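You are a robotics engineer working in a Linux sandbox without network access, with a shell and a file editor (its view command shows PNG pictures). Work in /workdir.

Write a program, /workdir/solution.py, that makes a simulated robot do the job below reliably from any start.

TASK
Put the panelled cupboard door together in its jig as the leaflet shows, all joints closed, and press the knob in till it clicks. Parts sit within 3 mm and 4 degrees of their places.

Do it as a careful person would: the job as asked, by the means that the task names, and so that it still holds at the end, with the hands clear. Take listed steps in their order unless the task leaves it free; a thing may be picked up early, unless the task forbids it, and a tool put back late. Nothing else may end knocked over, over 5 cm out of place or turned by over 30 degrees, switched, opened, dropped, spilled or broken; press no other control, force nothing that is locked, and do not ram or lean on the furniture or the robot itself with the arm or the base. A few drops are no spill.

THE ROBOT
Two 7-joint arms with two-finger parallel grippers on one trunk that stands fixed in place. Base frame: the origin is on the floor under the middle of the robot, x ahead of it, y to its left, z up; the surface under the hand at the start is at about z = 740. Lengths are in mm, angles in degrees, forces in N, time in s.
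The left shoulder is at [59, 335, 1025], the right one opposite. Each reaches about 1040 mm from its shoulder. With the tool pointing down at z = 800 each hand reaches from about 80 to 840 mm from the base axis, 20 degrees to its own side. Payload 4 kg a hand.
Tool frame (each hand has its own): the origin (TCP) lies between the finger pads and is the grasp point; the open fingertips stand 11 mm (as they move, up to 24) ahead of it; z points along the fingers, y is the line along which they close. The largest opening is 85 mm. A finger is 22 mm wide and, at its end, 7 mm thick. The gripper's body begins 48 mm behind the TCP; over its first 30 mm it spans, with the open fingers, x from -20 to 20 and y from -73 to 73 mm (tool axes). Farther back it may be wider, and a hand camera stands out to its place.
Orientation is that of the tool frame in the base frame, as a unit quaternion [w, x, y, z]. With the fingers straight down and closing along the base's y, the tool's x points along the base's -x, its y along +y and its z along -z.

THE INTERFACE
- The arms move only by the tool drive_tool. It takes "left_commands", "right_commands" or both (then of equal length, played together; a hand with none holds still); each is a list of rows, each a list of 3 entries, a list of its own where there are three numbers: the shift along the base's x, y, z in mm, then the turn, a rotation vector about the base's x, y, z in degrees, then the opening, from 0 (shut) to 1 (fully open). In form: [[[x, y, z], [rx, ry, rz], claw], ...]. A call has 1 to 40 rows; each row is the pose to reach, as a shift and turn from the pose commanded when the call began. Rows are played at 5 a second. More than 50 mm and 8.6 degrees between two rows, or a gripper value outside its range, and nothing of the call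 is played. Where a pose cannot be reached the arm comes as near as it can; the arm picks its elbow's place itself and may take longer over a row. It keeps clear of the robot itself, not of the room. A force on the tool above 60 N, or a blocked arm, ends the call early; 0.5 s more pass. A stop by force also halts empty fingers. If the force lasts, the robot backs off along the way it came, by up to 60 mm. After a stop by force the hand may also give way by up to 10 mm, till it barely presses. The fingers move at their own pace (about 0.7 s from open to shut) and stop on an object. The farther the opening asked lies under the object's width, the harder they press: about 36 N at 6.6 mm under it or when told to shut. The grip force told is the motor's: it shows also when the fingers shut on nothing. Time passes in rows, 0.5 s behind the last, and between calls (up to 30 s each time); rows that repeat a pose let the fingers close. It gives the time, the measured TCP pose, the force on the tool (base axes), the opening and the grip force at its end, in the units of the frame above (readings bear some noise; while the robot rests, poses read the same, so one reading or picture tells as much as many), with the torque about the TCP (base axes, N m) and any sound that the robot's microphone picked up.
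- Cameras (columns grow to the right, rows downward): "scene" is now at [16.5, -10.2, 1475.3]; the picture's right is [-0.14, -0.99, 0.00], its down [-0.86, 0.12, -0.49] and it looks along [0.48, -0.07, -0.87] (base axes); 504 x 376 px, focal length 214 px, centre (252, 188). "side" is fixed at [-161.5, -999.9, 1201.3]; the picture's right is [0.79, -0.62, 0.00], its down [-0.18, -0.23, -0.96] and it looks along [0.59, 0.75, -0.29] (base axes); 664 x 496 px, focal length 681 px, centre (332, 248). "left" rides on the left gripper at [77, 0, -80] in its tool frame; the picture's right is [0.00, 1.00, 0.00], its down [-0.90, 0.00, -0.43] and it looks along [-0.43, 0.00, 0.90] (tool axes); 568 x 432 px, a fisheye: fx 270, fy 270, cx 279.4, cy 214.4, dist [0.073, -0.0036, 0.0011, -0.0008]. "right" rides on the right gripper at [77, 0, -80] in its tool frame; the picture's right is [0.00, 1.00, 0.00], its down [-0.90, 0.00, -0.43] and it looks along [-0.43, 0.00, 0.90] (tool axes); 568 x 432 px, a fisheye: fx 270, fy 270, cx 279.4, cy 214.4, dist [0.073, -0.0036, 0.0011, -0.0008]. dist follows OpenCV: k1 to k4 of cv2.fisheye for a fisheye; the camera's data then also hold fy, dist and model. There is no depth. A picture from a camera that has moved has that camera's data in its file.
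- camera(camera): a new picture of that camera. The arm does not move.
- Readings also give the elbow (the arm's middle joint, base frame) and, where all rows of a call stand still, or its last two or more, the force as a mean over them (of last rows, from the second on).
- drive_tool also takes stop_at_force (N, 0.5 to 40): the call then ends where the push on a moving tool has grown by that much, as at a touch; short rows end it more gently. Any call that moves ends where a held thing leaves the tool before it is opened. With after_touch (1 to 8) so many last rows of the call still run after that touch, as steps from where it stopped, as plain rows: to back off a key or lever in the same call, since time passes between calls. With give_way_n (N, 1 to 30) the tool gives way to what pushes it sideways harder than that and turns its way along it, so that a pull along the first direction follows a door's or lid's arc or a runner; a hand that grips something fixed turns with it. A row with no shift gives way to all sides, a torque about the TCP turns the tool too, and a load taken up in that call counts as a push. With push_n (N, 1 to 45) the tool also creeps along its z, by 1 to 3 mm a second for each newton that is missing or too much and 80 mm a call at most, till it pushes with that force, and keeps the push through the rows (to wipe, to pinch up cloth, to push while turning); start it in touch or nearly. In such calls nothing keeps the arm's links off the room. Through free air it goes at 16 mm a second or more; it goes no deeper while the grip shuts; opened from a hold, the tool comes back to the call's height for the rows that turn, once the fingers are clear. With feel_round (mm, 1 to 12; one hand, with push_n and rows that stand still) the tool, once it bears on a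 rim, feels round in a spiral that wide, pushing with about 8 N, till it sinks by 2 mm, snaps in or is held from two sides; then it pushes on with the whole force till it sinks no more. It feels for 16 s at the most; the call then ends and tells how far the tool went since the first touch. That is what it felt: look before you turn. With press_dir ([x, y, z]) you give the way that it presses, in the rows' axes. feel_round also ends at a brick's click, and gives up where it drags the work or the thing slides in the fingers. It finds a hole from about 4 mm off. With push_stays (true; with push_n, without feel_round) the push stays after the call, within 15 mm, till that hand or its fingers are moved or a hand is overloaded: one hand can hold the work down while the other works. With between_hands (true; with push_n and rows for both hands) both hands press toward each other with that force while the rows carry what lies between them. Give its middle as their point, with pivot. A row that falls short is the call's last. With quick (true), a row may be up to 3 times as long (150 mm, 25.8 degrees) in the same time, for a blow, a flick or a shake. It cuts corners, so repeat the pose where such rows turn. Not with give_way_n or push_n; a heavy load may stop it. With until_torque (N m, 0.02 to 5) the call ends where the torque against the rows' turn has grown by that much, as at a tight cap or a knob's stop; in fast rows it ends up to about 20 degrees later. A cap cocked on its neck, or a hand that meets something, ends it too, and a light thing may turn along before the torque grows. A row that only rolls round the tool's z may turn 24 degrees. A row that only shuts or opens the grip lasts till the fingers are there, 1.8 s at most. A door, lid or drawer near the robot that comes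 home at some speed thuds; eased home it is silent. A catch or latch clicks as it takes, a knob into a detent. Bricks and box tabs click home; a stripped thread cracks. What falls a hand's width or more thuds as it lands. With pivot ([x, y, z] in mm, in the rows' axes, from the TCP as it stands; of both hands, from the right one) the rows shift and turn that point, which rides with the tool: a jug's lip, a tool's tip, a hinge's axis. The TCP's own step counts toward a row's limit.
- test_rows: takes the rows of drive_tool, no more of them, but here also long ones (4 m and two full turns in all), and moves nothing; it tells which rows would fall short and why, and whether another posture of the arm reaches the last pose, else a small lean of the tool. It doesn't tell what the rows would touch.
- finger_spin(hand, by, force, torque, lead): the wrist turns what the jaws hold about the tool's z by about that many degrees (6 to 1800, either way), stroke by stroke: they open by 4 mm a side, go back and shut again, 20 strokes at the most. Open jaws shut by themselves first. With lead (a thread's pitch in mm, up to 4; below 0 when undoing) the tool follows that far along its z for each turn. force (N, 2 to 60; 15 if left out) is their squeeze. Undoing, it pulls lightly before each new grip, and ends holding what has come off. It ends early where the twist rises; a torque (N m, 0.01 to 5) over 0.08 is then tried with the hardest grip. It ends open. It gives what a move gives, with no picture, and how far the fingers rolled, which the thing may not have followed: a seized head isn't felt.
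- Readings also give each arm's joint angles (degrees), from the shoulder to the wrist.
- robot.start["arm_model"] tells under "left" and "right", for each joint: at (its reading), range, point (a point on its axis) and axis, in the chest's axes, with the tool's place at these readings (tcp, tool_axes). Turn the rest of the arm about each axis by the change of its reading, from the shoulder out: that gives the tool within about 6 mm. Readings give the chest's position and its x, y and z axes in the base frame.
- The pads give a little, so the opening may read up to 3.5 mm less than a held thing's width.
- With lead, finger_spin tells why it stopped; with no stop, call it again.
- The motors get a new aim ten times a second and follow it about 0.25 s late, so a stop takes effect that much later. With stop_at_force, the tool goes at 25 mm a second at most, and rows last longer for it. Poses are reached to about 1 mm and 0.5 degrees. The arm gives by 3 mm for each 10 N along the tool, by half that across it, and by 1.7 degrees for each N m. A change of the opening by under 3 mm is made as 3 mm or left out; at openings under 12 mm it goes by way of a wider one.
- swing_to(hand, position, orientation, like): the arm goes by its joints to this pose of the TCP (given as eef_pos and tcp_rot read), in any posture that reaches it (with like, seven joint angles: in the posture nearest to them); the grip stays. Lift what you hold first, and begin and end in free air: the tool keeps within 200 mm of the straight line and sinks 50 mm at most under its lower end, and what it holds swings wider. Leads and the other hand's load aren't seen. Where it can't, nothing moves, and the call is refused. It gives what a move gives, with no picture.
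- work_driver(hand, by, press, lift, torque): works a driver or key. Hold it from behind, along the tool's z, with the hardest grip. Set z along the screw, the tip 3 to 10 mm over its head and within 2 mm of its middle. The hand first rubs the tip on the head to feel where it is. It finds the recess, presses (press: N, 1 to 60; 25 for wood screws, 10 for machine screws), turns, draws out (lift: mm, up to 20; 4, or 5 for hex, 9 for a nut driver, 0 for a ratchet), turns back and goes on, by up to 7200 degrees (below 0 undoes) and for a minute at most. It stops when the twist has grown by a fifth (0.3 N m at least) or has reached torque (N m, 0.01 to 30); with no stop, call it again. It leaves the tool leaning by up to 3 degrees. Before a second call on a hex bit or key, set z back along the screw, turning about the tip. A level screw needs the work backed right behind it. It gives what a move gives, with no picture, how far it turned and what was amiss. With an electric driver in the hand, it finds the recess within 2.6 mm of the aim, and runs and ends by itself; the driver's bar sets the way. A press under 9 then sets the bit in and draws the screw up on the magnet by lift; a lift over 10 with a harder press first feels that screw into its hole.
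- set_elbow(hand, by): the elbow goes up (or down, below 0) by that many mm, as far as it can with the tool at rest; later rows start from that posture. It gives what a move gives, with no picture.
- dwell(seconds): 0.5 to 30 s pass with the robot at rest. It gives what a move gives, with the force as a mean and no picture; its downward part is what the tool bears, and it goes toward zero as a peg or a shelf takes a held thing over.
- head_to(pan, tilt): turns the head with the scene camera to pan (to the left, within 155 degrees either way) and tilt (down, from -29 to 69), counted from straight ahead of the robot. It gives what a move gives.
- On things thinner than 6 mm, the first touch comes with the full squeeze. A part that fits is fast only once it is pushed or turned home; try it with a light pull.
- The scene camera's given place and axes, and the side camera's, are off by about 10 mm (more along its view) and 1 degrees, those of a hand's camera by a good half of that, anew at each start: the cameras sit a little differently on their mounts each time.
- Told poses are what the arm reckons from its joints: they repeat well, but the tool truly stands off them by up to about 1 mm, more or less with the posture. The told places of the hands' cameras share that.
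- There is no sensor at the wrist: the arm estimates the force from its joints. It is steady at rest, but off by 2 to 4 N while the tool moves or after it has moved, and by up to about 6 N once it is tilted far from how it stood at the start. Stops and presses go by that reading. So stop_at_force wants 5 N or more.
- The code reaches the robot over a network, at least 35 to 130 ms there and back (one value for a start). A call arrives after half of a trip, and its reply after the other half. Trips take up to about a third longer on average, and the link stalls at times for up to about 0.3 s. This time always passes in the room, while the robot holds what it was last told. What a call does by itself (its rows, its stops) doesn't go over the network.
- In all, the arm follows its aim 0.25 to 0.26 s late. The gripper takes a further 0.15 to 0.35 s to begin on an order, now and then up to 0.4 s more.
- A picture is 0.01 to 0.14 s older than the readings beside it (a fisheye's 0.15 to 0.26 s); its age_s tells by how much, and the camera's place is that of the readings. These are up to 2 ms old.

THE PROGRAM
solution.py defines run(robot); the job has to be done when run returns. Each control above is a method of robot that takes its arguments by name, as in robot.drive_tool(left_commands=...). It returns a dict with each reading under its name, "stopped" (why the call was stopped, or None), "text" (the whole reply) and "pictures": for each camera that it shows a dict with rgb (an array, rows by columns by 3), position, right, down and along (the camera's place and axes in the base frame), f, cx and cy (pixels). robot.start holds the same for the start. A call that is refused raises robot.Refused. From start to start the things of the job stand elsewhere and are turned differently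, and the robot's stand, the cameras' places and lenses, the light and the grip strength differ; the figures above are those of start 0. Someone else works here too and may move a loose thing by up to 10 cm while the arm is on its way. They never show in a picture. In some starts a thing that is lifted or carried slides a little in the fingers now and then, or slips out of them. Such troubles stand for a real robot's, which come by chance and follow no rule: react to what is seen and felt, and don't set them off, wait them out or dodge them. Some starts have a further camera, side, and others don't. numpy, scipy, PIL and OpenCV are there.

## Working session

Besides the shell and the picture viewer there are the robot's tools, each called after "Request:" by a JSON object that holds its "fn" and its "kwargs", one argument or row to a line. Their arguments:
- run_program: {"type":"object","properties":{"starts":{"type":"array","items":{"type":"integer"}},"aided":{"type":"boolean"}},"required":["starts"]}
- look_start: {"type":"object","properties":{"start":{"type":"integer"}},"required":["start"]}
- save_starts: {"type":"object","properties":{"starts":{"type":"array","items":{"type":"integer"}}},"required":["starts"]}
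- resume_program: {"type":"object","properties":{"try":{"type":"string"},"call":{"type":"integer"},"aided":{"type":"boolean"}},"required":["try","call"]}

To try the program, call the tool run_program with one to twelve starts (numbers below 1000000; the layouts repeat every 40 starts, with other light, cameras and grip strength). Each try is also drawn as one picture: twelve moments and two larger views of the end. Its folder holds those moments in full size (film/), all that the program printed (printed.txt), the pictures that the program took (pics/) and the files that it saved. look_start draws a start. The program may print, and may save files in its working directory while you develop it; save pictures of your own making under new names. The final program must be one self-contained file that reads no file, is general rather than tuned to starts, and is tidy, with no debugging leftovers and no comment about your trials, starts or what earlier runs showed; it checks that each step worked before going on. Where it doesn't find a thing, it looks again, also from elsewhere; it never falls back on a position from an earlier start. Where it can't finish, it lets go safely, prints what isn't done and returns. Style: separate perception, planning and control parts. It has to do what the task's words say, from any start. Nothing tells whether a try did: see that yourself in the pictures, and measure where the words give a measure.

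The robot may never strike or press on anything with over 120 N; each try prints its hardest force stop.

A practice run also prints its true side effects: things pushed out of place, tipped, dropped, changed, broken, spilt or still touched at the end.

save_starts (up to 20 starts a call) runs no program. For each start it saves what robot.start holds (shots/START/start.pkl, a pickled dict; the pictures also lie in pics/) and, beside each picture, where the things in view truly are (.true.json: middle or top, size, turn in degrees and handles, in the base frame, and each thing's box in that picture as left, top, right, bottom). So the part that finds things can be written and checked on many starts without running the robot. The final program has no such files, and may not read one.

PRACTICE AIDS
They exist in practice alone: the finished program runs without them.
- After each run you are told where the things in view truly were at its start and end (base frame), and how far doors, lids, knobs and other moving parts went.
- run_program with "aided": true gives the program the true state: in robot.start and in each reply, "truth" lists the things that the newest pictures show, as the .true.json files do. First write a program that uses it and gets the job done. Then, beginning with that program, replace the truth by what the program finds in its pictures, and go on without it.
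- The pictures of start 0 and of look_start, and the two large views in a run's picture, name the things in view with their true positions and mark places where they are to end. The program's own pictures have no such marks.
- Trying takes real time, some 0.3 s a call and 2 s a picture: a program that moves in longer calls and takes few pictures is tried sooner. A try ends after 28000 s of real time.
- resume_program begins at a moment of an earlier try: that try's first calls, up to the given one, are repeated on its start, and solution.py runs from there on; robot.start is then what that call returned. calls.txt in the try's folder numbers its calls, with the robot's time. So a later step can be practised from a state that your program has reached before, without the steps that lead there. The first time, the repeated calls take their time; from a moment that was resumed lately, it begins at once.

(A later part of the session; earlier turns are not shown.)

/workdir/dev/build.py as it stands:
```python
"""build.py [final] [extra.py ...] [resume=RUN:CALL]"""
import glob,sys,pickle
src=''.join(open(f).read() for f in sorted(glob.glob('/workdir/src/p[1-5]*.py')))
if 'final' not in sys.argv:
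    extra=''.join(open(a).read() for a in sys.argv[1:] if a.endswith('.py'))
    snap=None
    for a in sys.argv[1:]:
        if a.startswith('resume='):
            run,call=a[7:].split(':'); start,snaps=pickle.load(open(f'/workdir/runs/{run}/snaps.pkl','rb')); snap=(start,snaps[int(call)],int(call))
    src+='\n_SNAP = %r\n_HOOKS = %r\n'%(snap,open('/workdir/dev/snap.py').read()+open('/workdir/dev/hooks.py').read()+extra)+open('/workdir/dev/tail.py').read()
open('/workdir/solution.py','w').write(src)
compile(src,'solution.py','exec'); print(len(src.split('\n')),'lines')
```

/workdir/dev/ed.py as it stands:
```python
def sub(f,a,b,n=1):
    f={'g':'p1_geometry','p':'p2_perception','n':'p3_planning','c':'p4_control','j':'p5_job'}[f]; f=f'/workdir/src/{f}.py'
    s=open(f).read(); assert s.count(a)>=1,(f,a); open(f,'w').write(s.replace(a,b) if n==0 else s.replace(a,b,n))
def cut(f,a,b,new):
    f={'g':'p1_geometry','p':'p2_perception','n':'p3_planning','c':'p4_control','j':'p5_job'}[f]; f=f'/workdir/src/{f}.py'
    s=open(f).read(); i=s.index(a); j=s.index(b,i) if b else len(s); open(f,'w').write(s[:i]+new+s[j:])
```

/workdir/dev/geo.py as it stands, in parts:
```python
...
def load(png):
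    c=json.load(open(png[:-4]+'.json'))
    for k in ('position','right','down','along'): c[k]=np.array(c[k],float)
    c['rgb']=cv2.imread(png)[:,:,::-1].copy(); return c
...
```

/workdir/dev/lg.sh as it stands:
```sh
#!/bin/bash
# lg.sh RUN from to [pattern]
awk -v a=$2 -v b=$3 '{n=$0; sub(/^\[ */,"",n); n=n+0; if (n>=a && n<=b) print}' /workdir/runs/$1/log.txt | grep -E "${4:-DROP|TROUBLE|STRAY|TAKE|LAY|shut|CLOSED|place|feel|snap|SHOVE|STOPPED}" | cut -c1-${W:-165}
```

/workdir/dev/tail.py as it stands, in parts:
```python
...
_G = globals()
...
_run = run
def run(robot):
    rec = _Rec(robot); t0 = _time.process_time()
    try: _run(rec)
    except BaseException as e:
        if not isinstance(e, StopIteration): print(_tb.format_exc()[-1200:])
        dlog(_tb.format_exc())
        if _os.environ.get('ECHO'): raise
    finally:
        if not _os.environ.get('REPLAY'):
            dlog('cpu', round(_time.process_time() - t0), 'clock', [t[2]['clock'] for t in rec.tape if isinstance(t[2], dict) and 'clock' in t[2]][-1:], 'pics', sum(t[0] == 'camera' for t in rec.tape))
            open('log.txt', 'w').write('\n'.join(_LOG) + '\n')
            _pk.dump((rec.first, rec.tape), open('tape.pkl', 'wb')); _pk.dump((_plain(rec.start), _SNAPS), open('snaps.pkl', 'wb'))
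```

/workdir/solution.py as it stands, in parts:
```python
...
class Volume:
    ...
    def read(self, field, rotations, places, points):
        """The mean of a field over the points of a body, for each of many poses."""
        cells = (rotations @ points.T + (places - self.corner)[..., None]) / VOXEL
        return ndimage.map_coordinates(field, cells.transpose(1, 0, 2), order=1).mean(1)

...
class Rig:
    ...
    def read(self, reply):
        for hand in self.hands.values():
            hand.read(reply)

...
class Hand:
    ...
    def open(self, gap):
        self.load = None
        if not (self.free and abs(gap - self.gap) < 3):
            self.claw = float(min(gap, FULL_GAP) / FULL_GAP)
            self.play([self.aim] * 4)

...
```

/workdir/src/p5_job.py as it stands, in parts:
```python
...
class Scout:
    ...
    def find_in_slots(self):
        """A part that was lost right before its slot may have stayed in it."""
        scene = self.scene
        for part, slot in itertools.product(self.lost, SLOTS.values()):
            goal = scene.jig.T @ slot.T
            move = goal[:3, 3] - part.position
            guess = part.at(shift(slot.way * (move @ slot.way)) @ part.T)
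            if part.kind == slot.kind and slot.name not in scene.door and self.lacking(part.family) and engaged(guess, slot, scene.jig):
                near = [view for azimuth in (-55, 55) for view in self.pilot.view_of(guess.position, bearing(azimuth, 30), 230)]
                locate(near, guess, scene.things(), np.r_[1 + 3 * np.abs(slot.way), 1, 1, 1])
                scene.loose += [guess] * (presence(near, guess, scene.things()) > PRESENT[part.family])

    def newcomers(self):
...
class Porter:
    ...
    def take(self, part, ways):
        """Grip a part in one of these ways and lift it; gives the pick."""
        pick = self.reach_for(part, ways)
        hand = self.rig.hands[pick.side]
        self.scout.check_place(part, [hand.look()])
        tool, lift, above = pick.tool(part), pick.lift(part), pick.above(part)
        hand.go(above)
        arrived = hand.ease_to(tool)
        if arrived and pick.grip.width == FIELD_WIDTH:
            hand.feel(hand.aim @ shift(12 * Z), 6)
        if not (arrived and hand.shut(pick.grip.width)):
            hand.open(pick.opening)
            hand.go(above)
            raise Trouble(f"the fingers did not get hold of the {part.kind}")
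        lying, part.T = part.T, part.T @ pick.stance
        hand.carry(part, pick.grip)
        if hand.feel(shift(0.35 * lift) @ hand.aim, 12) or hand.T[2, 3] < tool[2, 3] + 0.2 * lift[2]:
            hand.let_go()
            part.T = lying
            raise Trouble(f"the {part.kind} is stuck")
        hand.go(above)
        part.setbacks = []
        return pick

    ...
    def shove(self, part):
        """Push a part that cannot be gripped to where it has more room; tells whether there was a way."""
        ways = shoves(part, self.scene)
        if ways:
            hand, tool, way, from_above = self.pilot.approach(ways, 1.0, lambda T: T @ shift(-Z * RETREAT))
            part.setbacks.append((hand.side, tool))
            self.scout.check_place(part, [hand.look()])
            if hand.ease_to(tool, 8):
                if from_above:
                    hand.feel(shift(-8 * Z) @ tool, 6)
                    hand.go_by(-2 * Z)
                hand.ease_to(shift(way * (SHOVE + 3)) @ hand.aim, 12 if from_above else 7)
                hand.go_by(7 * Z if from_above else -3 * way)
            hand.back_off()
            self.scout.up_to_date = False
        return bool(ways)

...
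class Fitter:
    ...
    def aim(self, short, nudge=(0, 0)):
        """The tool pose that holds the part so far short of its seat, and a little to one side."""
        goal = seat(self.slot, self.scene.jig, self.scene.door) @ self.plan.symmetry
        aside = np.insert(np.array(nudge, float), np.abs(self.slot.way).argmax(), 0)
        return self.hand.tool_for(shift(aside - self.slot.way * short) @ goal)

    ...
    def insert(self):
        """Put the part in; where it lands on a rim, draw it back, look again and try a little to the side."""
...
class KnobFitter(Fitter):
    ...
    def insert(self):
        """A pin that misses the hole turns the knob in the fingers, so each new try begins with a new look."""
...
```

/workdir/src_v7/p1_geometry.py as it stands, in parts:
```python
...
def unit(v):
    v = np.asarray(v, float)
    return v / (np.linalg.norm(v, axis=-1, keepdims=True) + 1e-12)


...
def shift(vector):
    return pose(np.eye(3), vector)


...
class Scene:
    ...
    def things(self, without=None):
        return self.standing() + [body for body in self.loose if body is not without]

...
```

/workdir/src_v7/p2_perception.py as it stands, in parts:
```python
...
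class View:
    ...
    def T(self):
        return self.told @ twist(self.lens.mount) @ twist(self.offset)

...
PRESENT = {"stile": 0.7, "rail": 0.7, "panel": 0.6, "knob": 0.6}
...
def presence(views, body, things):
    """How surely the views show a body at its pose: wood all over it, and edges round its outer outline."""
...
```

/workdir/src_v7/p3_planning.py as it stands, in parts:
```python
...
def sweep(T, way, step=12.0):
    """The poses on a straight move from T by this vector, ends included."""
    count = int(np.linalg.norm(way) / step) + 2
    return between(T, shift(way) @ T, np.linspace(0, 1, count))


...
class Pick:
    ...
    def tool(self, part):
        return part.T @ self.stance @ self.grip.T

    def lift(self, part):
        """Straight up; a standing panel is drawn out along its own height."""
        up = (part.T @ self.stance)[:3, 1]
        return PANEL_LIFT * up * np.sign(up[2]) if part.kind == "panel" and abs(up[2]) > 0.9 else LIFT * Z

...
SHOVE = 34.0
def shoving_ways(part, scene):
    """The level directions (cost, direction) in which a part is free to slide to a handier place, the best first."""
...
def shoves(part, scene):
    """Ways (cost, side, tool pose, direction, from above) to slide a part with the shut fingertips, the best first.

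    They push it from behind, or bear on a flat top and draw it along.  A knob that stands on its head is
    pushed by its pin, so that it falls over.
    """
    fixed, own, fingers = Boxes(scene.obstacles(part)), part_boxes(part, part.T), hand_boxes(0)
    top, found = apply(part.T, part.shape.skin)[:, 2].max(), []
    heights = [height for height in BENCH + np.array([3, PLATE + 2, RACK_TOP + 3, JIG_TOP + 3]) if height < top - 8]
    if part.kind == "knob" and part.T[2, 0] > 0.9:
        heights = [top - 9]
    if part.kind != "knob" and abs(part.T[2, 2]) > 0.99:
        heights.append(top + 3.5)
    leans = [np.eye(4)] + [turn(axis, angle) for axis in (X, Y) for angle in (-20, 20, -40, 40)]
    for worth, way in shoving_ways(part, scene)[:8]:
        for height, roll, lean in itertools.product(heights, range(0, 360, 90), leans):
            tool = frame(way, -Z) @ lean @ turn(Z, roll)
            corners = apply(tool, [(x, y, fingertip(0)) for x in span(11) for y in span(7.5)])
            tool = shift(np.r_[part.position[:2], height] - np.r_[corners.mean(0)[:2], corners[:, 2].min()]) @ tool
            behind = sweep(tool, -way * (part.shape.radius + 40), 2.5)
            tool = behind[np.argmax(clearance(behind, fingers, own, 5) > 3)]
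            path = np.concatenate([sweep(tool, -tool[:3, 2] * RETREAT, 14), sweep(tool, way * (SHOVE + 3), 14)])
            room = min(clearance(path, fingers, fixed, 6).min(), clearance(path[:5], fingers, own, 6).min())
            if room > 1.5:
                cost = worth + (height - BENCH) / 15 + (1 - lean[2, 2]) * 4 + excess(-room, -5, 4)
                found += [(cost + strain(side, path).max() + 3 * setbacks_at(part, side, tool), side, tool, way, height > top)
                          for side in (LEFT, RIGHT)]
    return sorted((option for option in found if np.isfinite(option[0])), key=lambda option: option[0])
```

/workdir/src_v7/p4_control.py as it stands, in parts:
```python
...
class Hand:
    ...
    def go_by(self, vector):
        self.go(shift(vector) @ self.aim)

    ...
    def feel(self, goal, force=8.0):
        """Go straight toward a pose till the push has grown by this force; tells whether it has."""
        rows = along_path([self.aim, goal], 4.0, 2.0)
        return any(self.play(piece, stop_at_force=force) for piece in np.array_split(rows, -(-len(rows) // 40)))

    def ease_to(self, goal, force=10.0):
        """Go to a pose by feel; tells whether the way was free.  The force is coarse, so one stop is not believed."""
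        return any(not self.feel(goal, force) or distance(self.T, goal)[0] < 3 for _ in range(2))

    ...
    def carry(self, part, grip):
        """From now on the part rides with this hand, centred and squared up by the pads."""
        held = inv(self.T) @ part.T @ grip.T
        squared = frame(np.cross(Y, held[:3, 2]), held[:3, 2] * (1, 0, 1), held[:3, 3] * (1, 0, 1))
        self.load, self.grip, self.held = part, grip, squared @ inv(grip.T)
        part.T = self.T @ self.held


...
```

View /tmp/o.png

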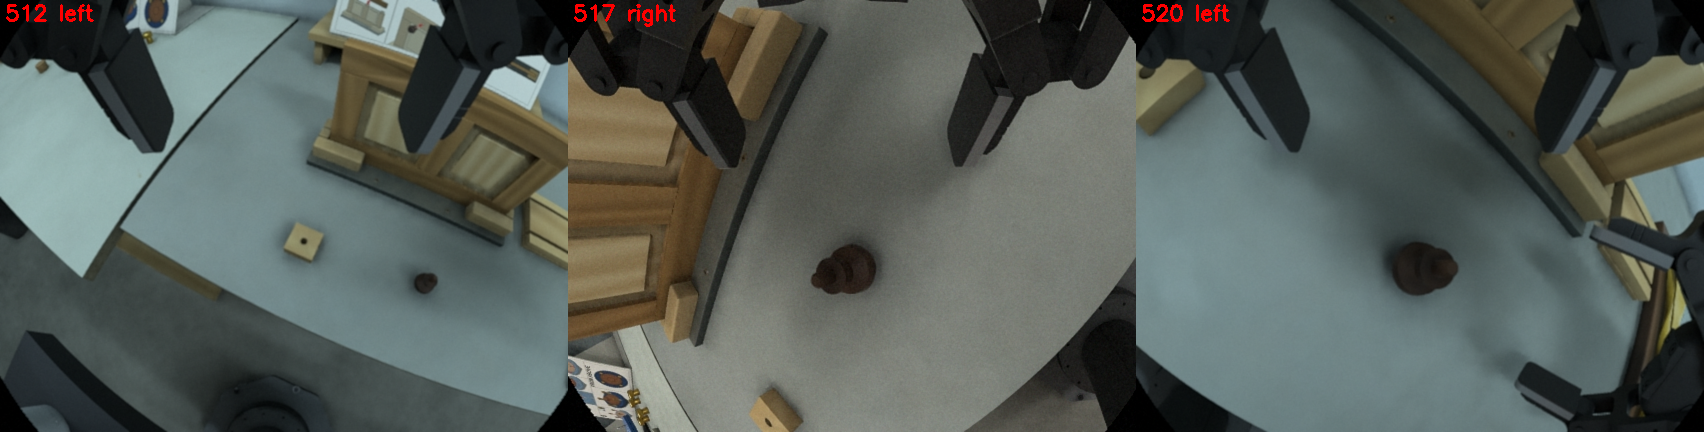

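```bash
cd /workdir && grep -nE "HEAD_|PIN_|COLLAR|KNOB_|FIELD_|PANEL_|RACK_|JIG_TOP|PLATE" src/p1_geometry.py | head -50; grep -n "def knob_shape" -A22 src/p1_geometry.py; grep -n "def fingertip" -A32 src/p1_geometry.py
```

```text
219:PANEL_WIDTH, PANEL_HEIGHT, PANEL_EDGE = 106.0, 121.0, 6.0
220:FIELD_WIDTH, FIELD_HEIGHT, FIELD_THICKNESS = 72.0, 89.0, 14.0
222:HEAD_RADIUS, HEAD_BACK, COLLAR, PIN_TIP = 14.4, -10.5, 19.7, 31.5
223:PLATE, JIG_TOP = 11.4, 37.2
224:RACK_FLOOR, RACK_TOP, RACK_PITCH = 8.0, 21.8, 70.0
252:    tongue, field = np.array([[PANEL_WIDTH, PANEL_HEIGHT, PANEL_EDGE], [FIELD_WIDTH, FIELD_HEIGHT, FIELD_THICKNESS]]) / 2
260:    return Shape([turned([(HEAD_BACK, 5.5), (-7.9, 12), (0, HEAD_RADIUS), (3.9, 13.1), (8.9, 7)]),
261:                  turned([(7.9, 7), (13.8, 7)]), turned([(13.8, 7), (17.9, 9.3), (COLLAR, 9.3)]),
262:                  turned([(COLLAR - 1, 3.7), (PIN_TIP - 1.5, 3.7), (PIN_TIP, 2.4)])], spacing=2.0)
267:    solids, zs = [block(span(44.8), span(171.8), (0, PLATE - 1.2), 0.0, "steel")], (PLATE - 1.4, JIG_TOP)
275:    slot = RACK_PITCH / 2
277:    heights = [(0, RACK_FLOOR)] + [(RACK_FLOOR, RACK_TOP)] * 3
259:def knob_shape():
260-    return Shape([turned([(HEAD_BACK, 5.5), (-7.9, 12), (0, HEAD_RADIUS), (3.9, 13.1), (8.9, 7)]),
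261-                  turned([(7.9, 7), (13.8, 7)]), turned([(13.8, 7), (17.9, 9.3), (COLLAR, 9.3)]),
262-                  turned([(COLLAR - 1, 3.7), (PIN_TIP - 1.5, 3.7), (PIN_TIP, 2.4)])], spacing=2.0)
263-
264-
265-def jig_shape():
266-    """The jig has its origin on the bench, under the middle of the door, and y along the door."""
267-    solids, zs = [block(span(44.8), span(171.8), (0, PLATE - 1.2), 0.0, "steel")], (PLATE - 1.4, JIG_TOP)
268-    for end in (-1, 1):
269-        solids.append(block(span(10.4), span(8.6, 159.5 * end), zs, 3.3))
270-        solids += [block(span(11.65, 22.25 * side), span(39.05, 129.15 * end), zs, 3.3) for side in (-1, 1)]
271-    return Shape(solids)
272-
273-
274-def rack_shape():
275-    slot = RACK_PITCH / 2
276-    parts = [span(55), span(slot - 3.55), (slot + 3.55, 55), (-55, -slot - 3.55)]
277-    heights = [(0, RACK_FLOOR)] + [(RACK_FLOOR, RACK_TOP)] * 3
278-    return Shape([block(xs, span(60), zs) for xs, zs in zip(parts, heights)])
279-
280-
281-def shelf_shape():
327:def fingertip(gap):
328-    """How far the fingertips stand ahead of the TCP: the linkage moves them out as it shuts."""
329-    return np.sqrt(57.5 ** 2 - (gap / 2 - 5.5) ** 2) - 33.0
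330-
331-
332-def finger_boxes(gap):
333-    tip, inner, boxes = fingertip(gap), gap / 2, []
334-    for half_x, (y0, y1), (z0, z1) in (
335-            (11, (inner, inner + 7.5), (tip - 7, tip)),
336-            (11, (inner, inner + 11), (tip - 20, tip - 7)),
337-            (11, (inner, inner + 14), (tip - 39, tip - 20)),
338-            (17, (inner, inner + 33), (tip - 60, tip - 39)),
339-            (20, (min(inner, 14), 58 + gap * 0.18), (-108, tip - 60))):
340-        boxes += [((-half_x, y0, z0), (half_x, y1, z1)), ((-half_x, -y1, z0), (half_x, -y0, z1))]
341-    return boxes
342-
343-
344-PALM_BOXES = [((-32, -38, -100), (32, 38, -70)), ((-38, -38, -200), (38, 38, -100)),
345-              ((-60, -22, -130), (-30, 22, -80)), ((30, -46, -195), (84, 46, -125))]
346-LENS_BOX = ((38, -24, -130), (108, 24, -74))
347-
348-
349-@lru_cache(maxsize=None)
350-def hand_shape(gap, own_view=False):
351-    """The gripper in its tool frame; a hand's own camera does not see its housing."""
352-    boxes = finger_boxes(gap) + PALM_BOXES[:3]
353-    if not own_view:
354-        boxes += [PALM_BOXES[3], LENS_BOX, ((-44, -44, -350), (44, 44, -200))]
355-    return Shape([block(*zip(low, high)) for low, high in boxes], has_edges=False)
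```

```bash
cd /workdir && python - <<'E'
import sys; sys.path.insert(0,'dev')
from ed import *
sub('j',"""        hand.carry(part, pick.grip)
        if hand.feel(shift(0.35 * lift) @ hand.aim, 12) or hand.T[2, 3] < tool[2, 3] + 0.2 * lift[2]:""",
"""        hand.carry(part, pick.grip)
        height = hand.aim[2, 3]
        if hand.feel(shift(0.35 * lift) @ hand.aim, 12) or hand.T[2, 3] < height + 0.2 * lift[2]:""")
sub('j',"""            hand, tool, way, from_above = self.pilot.approach""","""            hand, tool, legs, from_above = self.pilot.approach""")
sub('j',"""                hand.ease_to(shift(way * (SHOVE + 3)) @ hand.aim, 12 if from_above else 7)
                hand.go_by(7 * Z if from_above else -3 * way)
""","""                for leg in legs:
                    hand.ease_to(shift(leg) @ hand.aim, 12 if from_above else 7)
                hand.go_by(7 * Z if from_above else -3 * unit(legs[-1]))
""")
sub('n','''"""Ways (cost, side, tool pose, direction, from above) to slide''','''"""Ways (cost, side, tool pose, moves, from above) to slide''')
sub('n',"""    They push it from behind, or bear on a flat top and draw it along.  A knob that stands on its head is
    pushed by its pin, so that it falls over.""","""    They push it from behind, or bear on a flat top and draw it along.  A knob that stands on its head is
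    pushed by its pin, on and down, till it falls over.""")
sub('n',"""    if part.kind == "knob" and part.T[2, 0] > 0.9:
        heights = [top - 9]
""","""    upright = part.kind == "knob" and part.T[2, 0] > 0.9
    if upright:
        heights = [top - 8]
""")
sub('n',"""    for worth, way in shoving_ways(part, scene)[:8]:
""","""    for worth, way in shoving_ways(part, scene)[:8]:
        legs = [way * (SHOVE + 3)] + [way * 28 - 9 * Z] * upright
""")
sub('n',"sweep(tool, way * (SHOVE + 3), 14)])","sweep(tool, sum(legs), 14)])")
sub('n',"side, tool, way, height > top)","side, tool, legs, height > top)")
E
python dev/build.py resume=029_start135:520
```

```text
3028 lines
```

Request:
{"fn": "resume_program", "kwargs": {
  "try": "029_start135",
  "call": 520,
  "aided": true
}}

```text
start 135: the program ran to its end; ended at 827 s after 0 calls; force stops 0; side effects: none; picture: runs/030_start135/film.png
truly, at the start (base frame, mm): plain oak stile middle [608.0, 372.0, 750.0], turned 16.0 degrees; drilled oak stile middle [577.0, 256.0, 750.0], turned -9.0 degrees; oak end rail middle [551.0, -64.0, 750.0], turned 175.0 degrees; oak end rail middle [526.0, -294.0, 750.0], turned -72.0 degrees; oak double grooved rail middle [468.0, -100.0, 750.0], turned -177.0 degrees; raised ash panel middle [663.0, -265.0, 808.0], turned -90.0 degrees; raised ash panel middle [733.0, -265.0, 808.0], turned -90.0 degrees; turned walnut knob middle [605.0, 66.0, 751.0], turned -136.0 degrees; yellow duster middle [623.0, -447.0, 765.0], its own corners [[500.0, -504.0, 761.0], [452.0, -438.0, 761.0], [748.0, -387.0, 774.0], [795.0, -459.0, 761.0]], 37% lying open; polished walnut board middle [623.0, -447.0, 750.0], turned -90.0 degrees
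truly, at the end (base frame, mm): plain oak stile middle [668.0, 10.0, 770.0], turned 90.0 degrees; drilled oak stile middle [668.0, 10.0, 916.0], turned 90.0 degrees; oak end rail middle [668.0, 142.0, 843.0], turned -90.0 degrees; oak end rail middle [668.0, -122.0, 843.0], turned 90.0 degrees; oak double grooved rail middle [668.0, 10.0, 843.0], turned -91.0 degrees; raised ash panel middle [668.0, 77.0, 842.0], turned -90.0 degrees; raised ash panel middle [668.0, -57.0, 842.0], turned -90.0 degrees; turned walnut knob middle [513.0, -42.0, 761.0], turned -65.0 degrees; yellow duster middle [623.0, -447.0, 765.0], its own corners [[500.0, -504.0, 761.0], [452.0, -438.0, 761.0], [748.0, -387.0, 774.0], [795.0, -459.0, 761.0]], 37% lying open; polished walnut board middle [623.0, -447.0, 750.0], turned -90.0 degrees
Traceback (most recent call last):
  File "solution.py", line 3018, in run
    try: _run(rec)
         ~~~~^^^^^
  File "solution.py", line 2943, in run
    joiner.work()
    ~~~~~~~~~~~^^
  File "solution.py", line 2834, in work
    self.advance(stage)
    ~~~~~~~~~~~~^^^^^^^
  File "solution.py", line 2990, in new
    r = old(*a, **k)
  File "solution.py", line 2882, in advance
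    if not (any(self.lay_elsewhere(part, []) for part in needed + neighbours) or any(map(self.shove, needed))):
                                                                                 ~~~^^^^^^^^^^^^^^^^^^^^^^^^^
  File "solution.py", line 2904, in shove
    return self.porter.shove(part)
           ~~~~~~~~~~~~~~~~~^^^^^^
  File "solution.py", line 2990, in new
    r = old(*a, **k)
  File "solution.py", line 2558, in shove
    ways = shoves(part, self.scene)
  File "solution.py", line 1915, in shoves
    legs = [way * (SHOVE + 3)] + [way * 28 - 9 * Z] * upright
                                 ~~~~~~~~~~~~~~~~~~~^~~~~~~~~
TypeError: can't multiply sequence by non-int of type 'numpy.bool'
```

```bash
cd /workdir && grep -nE "\] \* [a-z(]" src/*.py | cut -c1-190; python - <<'E'
import sys; sys.path.insert(0,'dev')
from ed import *
sub('n',"""        legs = [way * (SHOVE + 3)] + [way * 28 - 9 * Z] * upright
""","""        legs = [way * (SHOVE + 3), way * 28 - 9 * Z] if upright else [way * (SHOVE + 3)]
""")
sub('j',"""                scene.loose += [guess] * (presence(near, guess, scene.things()) > PRESENT[part.family])
""","""                if presence(near, guess, scene.things()) > PRESENT[part.family]:
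                    scene.loose.append(guess)
""")
E
python dev/build.py resume=029_start135:520
```

```text
src/p1_geometry.py:239:                 [ring(HOLE_PLACE, HOLE_RADIUS, Z)] * drilled)
src/p2_perception.py:39:        return self.centre + self.focal * local[..., :2] * (bent / radius)[..., None]
src/p2_perception.py:145:        normals = tangents[:, ::-1] * (1, -1)
src/p2_perception.py:156:        places = (self.pixels[:, None, None] + offsets[None, :, None, None] * self.normals[:, None, None]
src/p2_perception.py:157:                  + np.arange(-2, 3)[None, None, :, None] * tangents[:, None, None])
src/p2_perception.py:237:    spreads = np.concatenate([f.spread for f in frees] + [ARM_SPREAD] * len(views) + [MOUNT_SPREAD] * len(lenses))
src/p2_perception.py:669:        found += [(worth + 0.3 * score, part)] * (apart and worth > PRESENT[kind])
src/p2_perception.py:689:        tall = np.abs(over[:, 0] * along[:, 1] - over[:, 1] * along[:, 0])
src/p3_planning.py:33:    along, across = (poses[:, None, :3, 2] * mirror), -side * poses[:, None, :3, 1] * mirror
src/p3_planning.py:37:    up, angles = unit(Z - line[..., 2:] * line), np.radians(SWIVELS)[:, None]
src/p3_planning.py:70:    return a[..., 5] * b[..., 5] < 0
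src/p3_planning.py:201:        forearm = (wrist + np.linspace(0, 1, 5)[:, None, None] * (elbows - wrist)).reshape(-1, 3)
src/p3_planning.py:347:            costs += [(angle / 22) ** 2 + 7 * blocked + 3 * (stretch - 1)] * len(rolls)
src/p3_planning.py:527:        level = turn(X, signed_angle(part.T[:3, 2], Z - part.T[2, 0] * part.T[:3, 0], part.T[:3, 0]))
src/p3_planning.py:845:        legs = [way * (SHOVE + 3)] + [way * 28 - 9 * Z] * upright
src/p4_control.py:230:        squared = frame(np.cross(Y, held[:3, 2]), held[:3, 2] * (1, 0, 1), held[:3, 3] * (1, 0, 1))
src/p5_job.py:123:                scene.loose += [guess] * (presence(near, guess, scene.things()) > PRESENT[part.family])
src/p5_job.py:132:        self.searched += [(what, place)] * new
3029 lines
```

Request:
{"fn": "resume_program", "kwargs": {
  "try": "029_start135",
  "call": 520,
  "aided": true
}}

```text
start 135: the program ran to its end; ended at 1078 s after 166 calls; force stops 0; side effects: none; picture: runs/031_start135/film.png
truly, at the start (base frame, mm): plain oak stile middle [608.0, 372.0, 750.0], turned 16.0 degrees; drilled oak stile middle [577.0, 256.0, 750.0], turned -9.0 degrees; oak end rail middle [551.0, -64.0, 750.0], turned 175.0 degrees; oak end rail middle [526.0, -294.0, 750.0], turned -72.0 degrees; oak double grooved rail middle [468.0, -100.0, 750.0], turned -177.0 degrees; raised ash panel middle [663.0, -265.0, 808.0], turned -90.0 degrees; raised ash panel middle [733.0, -265.0, 808.0], turned -90.0 degrees; turned walnut knob middle [605.0, 66.0, 751.0], turned -136.0 degrees; yellow duster middle [623.0, -447.0, 765.0], its own corners [[500.0, -504.0, 761.0], [452.0, -438.0, 761.0], [748.0, -387.0, 774.0], [795.0, -459.0, 761.0]], 37% lying open; polished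 walnut board middle [623.0, -447.0, 750.0], turned -90.0 degrees
truly, at the end (base frame, mm): plain oak stile middle [668.0, 10.0, 770.0], turned 90.0 degrees; drilled oak stile middle [669.0, 11.0, 916.0], turned 90.0 degrees; oak end rail middle [668.0, 142.0, 843.0], turned -90.0 degrees; oak end rail middle [668.0, -122.0, 843.0], turned 90.0 degrees; oak double grooved rail middle [668.0, 10.0, 843.0], turned -90.0 degrees; raised ash panel middle [668.0, 77.0, 842.0], turned -90.0 degrees; raised ash panel middle [668.0, -56.0, 842.0], turned -90.0 degrees; turned walnut knob middle [649.0, 76.0, 919.0], turned -90.0 degrees; yellow duster middle [623.0, -447.0, 765.0], its own corners [[500.0, -504.0, 761.0], [452.0, -438.0, 761.0], [748.0, -387.0, 774.0], [795.0, -459.0, 761.0]], 37% lying open; polished walnut board middle [623.0, -447.0, 750.0], turned -90.0 degrees
The door is together and its knob is in.
```

```bash
cd /workdir && W=200 dev/lg.sh 031_start135 0 60 "SHOVE|approach|feel|place|stock knob|STOPPED|SOUND"; sed -n 560,715p src/p2_perception.py
```

```text
[  0] SHOVE knob [513.49 -41.99 749.72]
[  7]   approach right [493.74 -41.99 797.49] [ 0.  0. -1.] [1. 0. 0.] [array([37.,  0.,  0.]), array([28.,  0., -9.])] False
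[  9]   place [0.06 0.44 0.03] [1.27 0.31 1.16] match 0.90 91
[ 10]   feel right (8,) False went [ -0.7  -0.6 -55.1] left [ 0.24  0.21 -0.01] F [ 1.  -0.5 -0.1]
[ 11]   feel right (7,) False went [37.4  0.1 -0.7] left [-0.16  0.11  0.69] F [ 0.3  1.2 -0.6]
[ 12]   feel right (7,) False went [27.6 -0.4 -8.5] left [0.24 0.51 0.19] F [ 0.2 -0.1  0. ]
[ 50]   stock knob [541.71 -42.85 753.31] [ 0.97 -0.03 -0.25] [ 0.02  1.   -0.05]
[ 59]   place [-0.67  0.12  0.04] [-0.15 -0.06 -0.21] match 0.93 75
def floor_rectangle(points):
    """The smallest rectangle on the floor under the points, as a pose and an outline."""
    centre, size, angle = cv2.minAreaRect(points[:, :2].astype(np.float32))
    return shift((*centre, 0)) @ turn(Z, angle), [(span(size[0] / 2), span(size[1] / 2))]


def find_clutter(level, scene):
    """Boxes round everything coloured on the bench that is not a known thing."""
    clutter = []
    for patch in blots((level.warm > 0.3) & unexplained(scene, 9), 300):
        T, [(xs, ys)] = floor_rectangle(level_points(0)[patch])
        solids = [block(span(xs[1] + 1), span(ys[1] + 1), (0, 24))]
        if min(xs[1], ys[1]) > 40:
            solids.append(block(span(xs[1] - 12), span(ys[1] - 12), (0, 48)))
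        clutter.append(Body("clutter", shift(Z * BENCH) @ T, Shape(solids, has_edges=False)))
    return clutter


# ---- Finding a part that lies anyhow -----------------------------------------

VOXEL = 3.0


def edge_distances(rgb):
    """For each pixel, how many pixels away the nearest edge is."""
    scale = 1000 / 8 / (cv2.blur(rgb.mean(-1), (5, 5))[..., None] + 25)
    dx, dy = ((cv2.Sobel(rgb, -1, *order) * scale).astype(np.int16) for order in ((1, 0), (0, 1)))
    return cv2.distanceTransform(255 - cv2.Canny(dx, dy, 14, 28, L2gradient=True), cv2.DIST_L2, 5)


class Volume:
    """The space over the bench about a place: where all views leave room for wood, and where they show edges."""

    def __init__(self, views, place, radius, things, dark):
        counts = 3 * np.ceil(np.array([2 * radius, 2 * radius, 190]) / VOXEL / 3).astype(int)
        self.corner = np.r_[place[:2] - radius, BENCH - 1.5 * VOXEL]
        points = self.corner + VOXEL * np.moveaxis(np.indices(counts), 0, -1)
        witnesses, denials, edges = np.zeros((3, *counts), np.float32)
        for view in views:
            coarse, pixels, rgb = points[1::3, 1::3, 1::3], view.project(points), view.colours(0.9)
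            seen = view.sees(coarse.reshape(-1, 3)).reshape(coarse.shape[:3])
            seen = ndimage.binary_erosion(seen, border_value=1)
            seen[seen] = view.sees(coarse[seen] + Z * VOXEL, things)
            seen = seen.repeat(3, 0).repeat(3, 1).repeat(3, 2)
            wood = warmth(rgb) * np.clip((redness(rgb) - 0.56) / 0.06, 0, 1) if dark else warmth(rgb)
            size = np.linalg.norm(points - view.T[:3, 3], axis=-1) / view.focal[0]
            witnesses += seen
            denials += seen * np.clip(1 - 3.5 * lookup(cv2.dilate(wood, None), pixels), 0, 1)
            edges += seen * np.exp(-(lookup(edge_distances(rgb), pixels) * size / 2.2) ** 2)
        depth = np.min([outside(points, body) for body in things] + [points[..., 2] - BENCH], 0)
        self.room = np.where(depth < -1, -1, np.where(witnesses > 1, np.exp(-denials), 0.4)).astype(np.float32)
        self.fresh = (depth > 3) * (witnesses > 1) * ndimage.maximum_filter(self.room, 2)
        self.edges = self.fresh * (edges / (witnesses + 1)) ** 2

    def read(self, field, rotations, places, points):
        """The mean of a field over the points of a body, for each of many poses."""
        cells = (rotations @ points.T + (places - self.corner)[..., None]) / VOXEL
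        return ndimage.map_coordinates(field, cells.transpose(1, 0, 2), order=1).mean(1)

    def poses(self, shape, count=8):
        """The poses at which a shape lies best in the wood and on the edges, as (score, pose)."""
        random = np.random.default_rng(0)
        rims = shape.points[random.permutation(len(shape.points))[:70]]
        inner = shape.core[:40]
        weights = (self.fresh * ndimage.gaussian_filter(self.edges, 5)).ravel().astype(float) + 1e-12
        cells = random.choice(len(weights), 200000, p=weights / weights.sum())
        places = self.corner + VOXEL * np.column_stack(np.unravel_index(cells, self.room.shape))
        rotations = Rotation.random(len(cells), random).as_matrix()
        scores = self.read(self.room, rotations, places, inner[:16])
        for blur, step, kept in ((2.0, 8.0, 2500), (1.0, 4.0, 800), (0.4, 1.5, 250)):
            edges = ndimage.gaussian_filter(self.edges, blur) * (1 + blur) ** 1.5

            def score(rotations, places):
                return self.read(edges, rotations, places, rims) + 0.5 * self.read(self.room, rotations, places, inner)

            best = np.argsort(-scores)[:kept]
            rotations, places = rotations[best], places[best]
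            scores = score(rotations, places)
            for _ in range(40):
                steps = random.normal(size=(kept, 6)) * step * random.uniform(0.1, 1, (kept, 1))
                tried = Rotation.from_rotvec(steps[:, 3:] * 1.6 / shape.radius).as_matrix() @ rotations, places + steps[:, :3]
                new = score(*tried)
                better = new > scores
                rotations[better], places[better], scores[better] = tried[0][better], tried[1][better], new[better]
        found = []
        for k in np.argsort(-scores):
            T = pose(rotations[k], places[k])
            if len(found) < count and all(outside(apply(T, rims), Body("part", other, shape)).max() > 5 for _, other in found):
                found.append((float(scores[k]), T))
        return found


def outside(points, body):
    """How far the points lie outside a body's boxes; below zero they are within."""
    local = apply(inv(body.T), points)
    return np.min([np.maximum(low - local, local - high).max(-1) for low, high in body.shape.boxes], 0)


def find_stray(views, kind, place, things, fixtures):
    """A part of this kind near a place, however it lies or leans; None if none is made out."""
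    shape = SHAPES[kind]
    views = nearest_views(views, Body(kind, shift(np.r_[place[:2], BENCH + 40])), things, 12)
    found = []
    for score, T in Volume(views, place, shape.radius + 85, things + fixtures, kind == "knob").poses(shape):
        part = Body(kind, T)
        for spread in (4.0, 2.0):
            locate(views, part, things, (spread,) * 3 + (80 * spread / shape.radius,) * 3, reach=24)
        worth = presence(views, part, things)
        apart = all(outside(apply(part.T, shape.core), body).min() > -3 for body in things)
        found += [(worth + 0.3 * score, part)] * (apart and worth > PRESENT[kind])
    return max(found, key=lambda pair: pair[0])[1] if found else None


# ---- Telling the parts apart -------------------------------------------------

def edge_face(bar, side, across):
    """Points on one of a bar's two long edges: stations along it by the given places across it."""
    reach = bar.shape.boxes[0, 1, 0] - 8
    grid = np.broadcast_arrays(np.linspace(-reach, reach, 24)[:, None], side * (WIDTH / 2 + 0.1), np.array(across)[None])
    return apply(bar.T, np.stack(grid, -1))


def groove_sign(views, bar, side, things):
    """Whether an edge is grooved (1) or plain (-1); 0 where no view shows it well enough."""
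    across = np.arange(-8, 8.1, 0.5)
    points, depth, in_full_view = edge_face(bar, side, across), 0.0, False
    for view in views:
        pixels = view.project(points)
        along, over = unit(np.gradient(pixels[:, 16], axis=0)), pixels[:, -1] - pixels[:, 0]
        tall = np.abs(over[:, 0] * along[:, 1] - over[:, 1] * along[:, 0])
        good = (tall > 12) & view.sees(points[:, ::8].reshape(-1, 3), things, bar).reshape(len(points), -1).all(1)
        if good.sum() >= 6:
            shade = np.log(lookup(view.colours(0.4), pixels[good]).mean((0, 2)) + 6)
            depth = max(depth, groove_depth(across, shade))
            in_full_view |= bool(good.sum() >= 12 and tall[good].mean() > 15)
    return 1 if depth > 0.3 else -1 if in_full_view and depth < 0.18 else 0


def groove_depth(across, shade):
    """How much darker the middle of an edge gets than the line between its lips."""
    lips = [shade[np.abs(across - place) <= 1].mean() for place in (-6, 6)]
    return float((np.interp(across, (-6, 6), lips) - shade)[np.abs(across) <= 3.5].max())


def hole_sign(views, stile, things):
    """Whether the stile, if it lies so, shows its hole (1), plainly does not (-1), or that is unseen (0)."""
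    angles = np.radians(np.arange(0, 360, 45))
    circle = np.column_stack([np.cos(angles), np.sin(angles), 0 * angles])
    points = apply(stile.T, HOLE_PLACE + 0.2 * Z + np.concatenate([1.2 * circle, 7.5 * circle]))
    shades = []
    for view in views:
        sight = view.T[:3, 3] - points.mean(0)
        if unit(sight) @ stile.T[:3, 2] > 0.5 and np.linalg.norm(sight) < 400 and view.sees(points, things, stile).all():
            grey = lookup(view.colours(0.4), view.project(points)).mean(1)
            shades.append(grey[:8].mean() / np.median(grey[8:]))
    return 0 if not shades else 1 if np.median(shades) < 0.75 else -1
```

```bash
cd /workdir && python - <<'E'
import sys; sys.path.insert(0,'dev')
from ed import *
sub('p',"""        found += [(worth + 0.3 * score, part)] * (apart and worth > PRESENT[kind])
""","""        if apart and worth > PRESENT[kind]:
            found.append((worth + 0.3 * score, part))
""")
s=open('dev/build.py').read()
s=s.replace("""    snap=None
""","""    snap=None; many=[]
""").replace("snap=(start,snaps[int(call)],int(call))","""snap=(start,snaps[int(call)],int(call))
            tape=[t for t in pickle.load(open(f'/workdir/runs/{run}/tape.pkl','rb'))[1] if not isinstance(t[2],tuple)]
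            first=min(snaps) if 'resumed' in run or min(snaps)>200 else 0
            rep=[t[2] for t in tape[:int(call)-first] if 'left_eef_pos' in t[2]]
            many.append((list(rep[-1]['left_eef_pos'])+list(rep[-1]['right_eef_pos']) if rep else [0]*6,snap))""")
s=s.replace("src+='\\n_SNAP = %r","src+='\\n_MANY = %r'%(many if len(many)>1 else [])+'\\n_SNAP = %r")
open('dev/build.py','w').write(s)
s=open('dev/tail.py').read()
s=s.replace("""def run(robot):
    rec =""","""def run(robot):
    if _G.get('_MANY'):
        here = np.r_[robot.start['left_eef_pos'], robot.start['right_eef_pos']]
        _G['_SNAP'] = min(_MANY, key=lambda m: np.abs(here - m[0]).sum())[1]
    rec =""")
open('dev/tail.py','w').write(s)
E
cat dev/build.py; python dev/build.py resume=029_start127:453 resume=029_start130:432 resume=029_start139:395; ls -la solution.py; grep -o "^_MANY = \[(\[[^]]*\]" solution.py
```

```text
"""build.py [final] [extra.py ...] [resume=RUN:CALL]"""
import glob,sys,pickle
src=''.join(open(f).read() for f in sorted(glob.glob('/workdir/src/p[1-5]*.py')))
if 'final' not in sys.argv:
    extra=''.join(open(a).read() for a in sys.argv[1:] if a.endswith('.py'))
    snap=None; many=[]
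    for a in sys.argv[1:]:
        if a.startswith('resume='):
            run,call=a[7:].split(':'); start,snaps=pickle.load(open(f'/workdir/runs/{run}/snaps.pkl','rb')); snap=(start,snaps[int(call)],int(call))
            tape=[t for t in pickle.load(open(f'/workdir/runs/{run}/tape.pkl','rb'))[1] if not isinstance(t[2],tuple)]
            first=min(snaps) if 'resumed' in run or min(snaps)>200 else 0
            rep=[t[2] for t in tape[:int(call)-first] if 'left_eef_pos' in t[2]]
            many.append((list(rep[-1]['left_eef_pos'])+list(rep[-1]['right_eef_pos']) if rep else [0]*6,snap))
    src+='\n_MANY = %r'%(many if len(many)>1 else [])+'\n_SNAP = %r\n_HOOKS = %r\n'%(snap,open('/workdir/dev/snap.py').read()+open('/workdir/dev/hooks.py').read()+extra)+open('/workdir/dev/tail.py').read()
open('/workdir/solution.py','w').write(src)
compile(src,'solution.py','exec'); print(len(src.split('\n')),'lines')
3034 lines
-rw-r--r-- 1 agent agent 193148 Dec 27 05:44 solution.py
_MANY = [([400.0, 480.0, 1049.9, 512.3, -215.7, 921.0]
```

Request:
{"fn": "resume_program", "kwargs": {
  "try": "029_start127",
  "call": 453,
  "aided": true
}}

```text
start 127: the program ran to its end; ended at 1081 s after 209 calls; force stops 0; side effects: none; picture: runs/032_start127/film.png
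truly, at the start (base frame, mm): plain oak stile middle [612.0, 334.0, 750.0], turned 159.0 degrees; drilled oak stile middle [582.0, 184.0, 750.0], turned 178.0 degrees; oak end rail middle [773.0, -62.0, 750.0], turned -11.0 degrees; oak end rail middle [541.0, -302.0, 750.0], turned -178.0 degrees; oak double grooved rail middle [446.0, -123.0, 750.0], turned 55.0 degrees; raised ash panel middle [613.0, -315.0, 808.0], turned -90.0 degrees; raised ash panel middle [683.0, -315.0, 808.0], turned -90.0 degrees; turned walnut knob middle [551.0, 55.0, 751.0], turned 71.0 degrees; yellow duster middle [573.0, -497.0, 765.0], its own corners [[450.0, -554.0, 761.0], [402.0, -488.0, 761.0], [698.0, -437.0, 774.0], [745.0, -509.0, 761.0]], 37% lying open; polished walnut board middle [573.0, -497.0, 750.0], turned -90.0 degrees
truly, at the end (base frame, mm): plain oak stile middle [618.0, -40.0, 770.0], turned 90.0 degrees; drilled oak stile middle [618.0, -40.0, 916.0], turned 90.0 degrees; oak end rail middle [618.0, 92.0, 843.0], turned -89.0 degrees; oak end rail middle [618.0, -172.0, 843.0], turned 90.0 degrees; oak double grooved rail middle [618.0, -40.0, 843.0], turned 91.0 degrees; raised ash panel middle [618.0, 25.0, 842.0], turned -90.0 degrees; raised ash panel middle [618.0, -107.0, 842.0], turned -90.0 degrees; turned walnut knob middle [599.0, 26.0, 919.0], turned -90.0 degrees; yellow duster middle [573.0, -497.0, 765.0], its own corners [[450.0, -554.0, 761.0], [402.0, -488.0, 761.0], [698.0, -437.0, 774.0], [745.0, -509.0, 761.0]], 37% lying open; polished walnut board middle [573.0, -497.0, 750.0], turned -90.0 degrees
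The door is together and its knob is in.
```

Request:
{"fn": "resume_program", "kwargs": {
  "try": "029_start130",
  "call": 432,
  "aided": true
}}

```text
start 130: the program ran to its end; ended at 1093 s after 261 calls; force stops 0; side effects: none; picture: runs/033_start130/film.png
truly, at the start (base frame, mm): plain oak stile middle [500.0, 260.0, 750.0], turned 22.0 degrees; drilled oak stile middle [558.0, 137.0, 750.0], turned -6.0 degrees; oak end rail middle [460.0, -178.0, 750.0], turned 118.0 degrees; oak end rail middle [524.0, -338.0, 750.0], turned 3.0 degrees; oak double grooved rail middle [779.0, -101.0, 750.0], turned 1.0 degrees; raised ash panel middle [613.0, -365.0, 808.0], turned -90.0 degrees; raised ash panel middle [683.0, -365.0, 808.0], turned -90.0 degrees; turned walnut knob middle [492.0, -58.0, 751.0], turned 149.0 degrees; yellow duster middle [573.0, -547.0, 765.0], its own corners [[450.0, -604.0, 761.0], [402.0, -538.0, 761.0], [698.0, -487.0, 774.0], [745.0, -559.0, 761.0]], 37% lying open; polished walnut board middle [573.0, -547.0, 750.0], turned -90.0 degrees
truly, at the end (base frame, mm): plain oak stile middle [618.0, -90.0, 770.0], turned 90.0 degrees; drilled oak stile middle [618.0, -89.0, 916.0], turned 90.0 degrees; oak end rail middle [618.0, 43.0, 843.0], turned -90.0 degrees; oak end rail middle [618.0, -222.0, 843.0], turned 90.0 degrees; oak double grooved rail middle [618.0, -89.0, 843.0], turned -90.0 degrees; raised ash panel middle [618.0, -156.0, 842.0], turned -90.0 degrees; raised ash panel middle [618.0, -24.0, 842.0], turned -90.0 degrees; turned walnut knob middle [599.0, -23.0, 919.0], turned 91.0 degrees; yellow duster middle [573.0, -547.0, 765.0], its own corners [[450.0, -604.0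, 761.0], [402.0, -538.0, 761.0], [698.0, -487.0, 774.0], [745.0, -559.0, 761.0]], 37% lying open; polished walnut board middle [573.0, -547.0, 750.0], turned -90.0 degrees
The door is together and its knob is in.
```

Request:
{"fn": "resume_program", "kwargs": {
  "try": "029_start139",
  "call": 395,
  "aided": true
}}

```text
start 139: the program ran to its end; ended at 1210 s after 327 calls; force stops 0; side effects: none; picture: runs/034_start139/film.png
truly, at the start (base frame, mm): plain oak stile middle [704.0, 387.0, 750.0], turned 5.0 degrees; drilled oak stile middle [627.0, 273.0, 750.0], turned 9.0 degrees; oak end rail middle [456.0, -98.0, 750.0], turned 49.0 degrees; oak end rail middle [451.0, -292.0, 750.0], turned -108.0 degrees; oak double grooved rail middle [763.0, -97.0, 750.0], turned -33.0 degrees; raised ash panel middle [613.0, -265.0, 808.0], turned -90.0 degrees; raised ash panel middle [683.0, -265.0, 808.0], turned -90.0 degrees; turned walnut knob middle [421.0, 53.0, 751.0], turned -54.0 degrees
truly, at the end (base frame, mm): plain oak stile middle [618.0, 10.0, 770.0], turned -90.0 degrees; drilled oak stile middle [618.0, 10.0, 916.0], turned 90.0 degrees; oak end rail middle [618.0, -122.0, 843.0], turned 90.0 degrees; oak end rail middle [619.0, 142.0, 843.0], turned -90.0 degrees; oak double grooved rail middle [618.0, 10.0, 843.0], turned 90.0 degrees; raised ash panel middle [618.0, 75.0, 842.0], turned -91.0 degrees; raised ash panel middle [618.0, -56.0, 842.0], turned 89.0 degrees; turned walnut knob middle [599.0, 76.0, 919.0], turned -91.0 degrees; yellow duster middle [573.0, -447.0, 765.0], its own corners [[450.0, -504.0, 761.0], [402.0, -439.0, 761.0], [698.0, -387.0, 774.0], [745.0, -459.0, 761.0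]], 37% lying open; polished walnut board middle [573.0, -447.0, 750.0], turned -90.0 degrees
Looking again, since the left hand did not get through (it fell short).
Looking again, since the left hand did not get through (it fell short).
The door is together and its knob is in.
```

```bash
cd /workdir; W=190 dev/lg.sh 034_start139 0 200 "DROP|TROUBLE|TAKE|LAY|HANDOVER|INSTALL|shut|CLOSED|feel|SHOVE|STOPPED|oracle|taken|no way|short|swing off" | head -60
```

```text
[  0] INSTALL right panel 9.5
[  0] TAKE panel [727.14 -11.44 749.93] 1 cost 8.2 toolz [-0.02 -0.37 -0.93] w 72 open 82 
[  3]   no way left [596. 160. 944.] [728.  -5. 835.] [-0.02 -0.37 -0.93]
[ 18]   feel left (10.0,) False went [ -0.2   0.  -33.1] left [-0.39 -0.47 -0.17] F [-0.1 -1.2  2. ]
[ 19]   feel left (6,) False went [ 1.2 -3.6 -6.3] left [-1.82 -1.28 -5.03] F [-1.4  2.5  6.1]
[ 22] TROUBLE the left hand did not get through (it fell short) (last fit 0.62 174)
[ 55] INSTALL right panel 9.5
[ 55] TAKE panel [728.83 -11.35 749.93] 1 cost 8.3 toolz [-0.02 -0.37 -0.93] w 72 open 82 
[ 63]   feel left (10.0,) False went [  0.5   0.9 -33.9] left [ 0.03 -0.62  0.52] F [-0.2  0.1  2.7]
[ 64]   feel left (6,) False went [ 1.5 -4.3 -6.7] left [-1.71 -0.74 -3.93] F [-0.8  3.2  5.6]
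[ 66] TROUBLE the left hand did not get through (it fell short) (last fit 0.78 188)
[ 95] INSTALL right panel 9.8
[ 95] TAKE panel [731.83 -13.51 749.93] -1 cost 8.2 toolz [-0.    0.32 -0.95] w 72 open 82 
[105]   feel right (10.0,) False went [  0.2   0.2 -34.2] left [-0.49 -0.34  0.03] F [-1.6 -0.7  0.1]
[106]   feel right (6,) True went [ 0.6  2.5 -6.3] left [-1.1   0.95 -5.06] F [-0.8 -0.1  1.9]
[107]   shut right 72.0 71.9 [-0.1  0.3  4.6]
[108]   feel right (12,) False went [-0.7 -1.   7.4] left [-0.5   0.14  0.58] F [ 0.7 -0.4 -1.7]
[109]   taken option 0 gap 71.9 [  13.   73.  -19.   29.    1.   73. -110.]
[109] HANDOVER [468.66   0.   910.  ] [0.87 0.5  0.  ] [-0.   -5.38 21.56] [ 9.96 40.86  0.  ]
[125]   feel left (10.0,) False went [  1.5 -37.3 -13.2] left [-0.14 -0.3  -0.09] F [-1.3  0.1  1. ]
[127]   shut left 14.0 14.5 [-0.2  0.9  1.9]
[129]   no way left [461.  41. 921.] [ 618.  -46. 1042.] [ 0.   -0.41 -0.91]
[152]   feel left (8,) True went [   0.1   -0.8 -137. ] left [-0.25  0.35 -6.06] F [0.4 0.5 2.4]
[152]   short 0.06
[153]   feel left (18,) False went [ 0.2 -0.1 -0.2] left [-0.45  0.45 -8.86] F [-2.   1.7 13.2]
[153]   short -0.14
[158] CLOSED right panel
[158] INSTALL top stile 2.3
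[158] TAKE drilled stile [627.53 272.1  750.  ] 1 cost 0.7 toolz [-0.34 -0.05 -0.94] w 36 open 52 
[168]   feel left (10.0,) False went [ -0.3  -0.5 -34.1] left [ 0.43  0.34 -0.11] F [ 1.1 -0.5  1.5]
[169]   shut left 36.0 36.0 [2.3 0.4 3.8]
[170]   feel left (12,) False went [ 1.   0.  12.2] left [-0.57  0.14 -0.41] F [ 0.1 -0.1 -2. ]
[171]   taken option 0 gap 36.0 [ -1.  74. -21.  28.  14.  99. -17.]
[171] HANDOVER [468.62   0.   910.  ] [0.5  0.87 0.  ] [36.55  0.   17.99] [ -4.59 -12.62   0.  ]
[189]   feel right (10.0,) False went [-20.3  28.4 -18.9] left [-0.57 -0.33  0.09] F [0.9 4.5 2.8]
[190]   shut right 20.0 20.0 [1.8 3.9 3.6]
```

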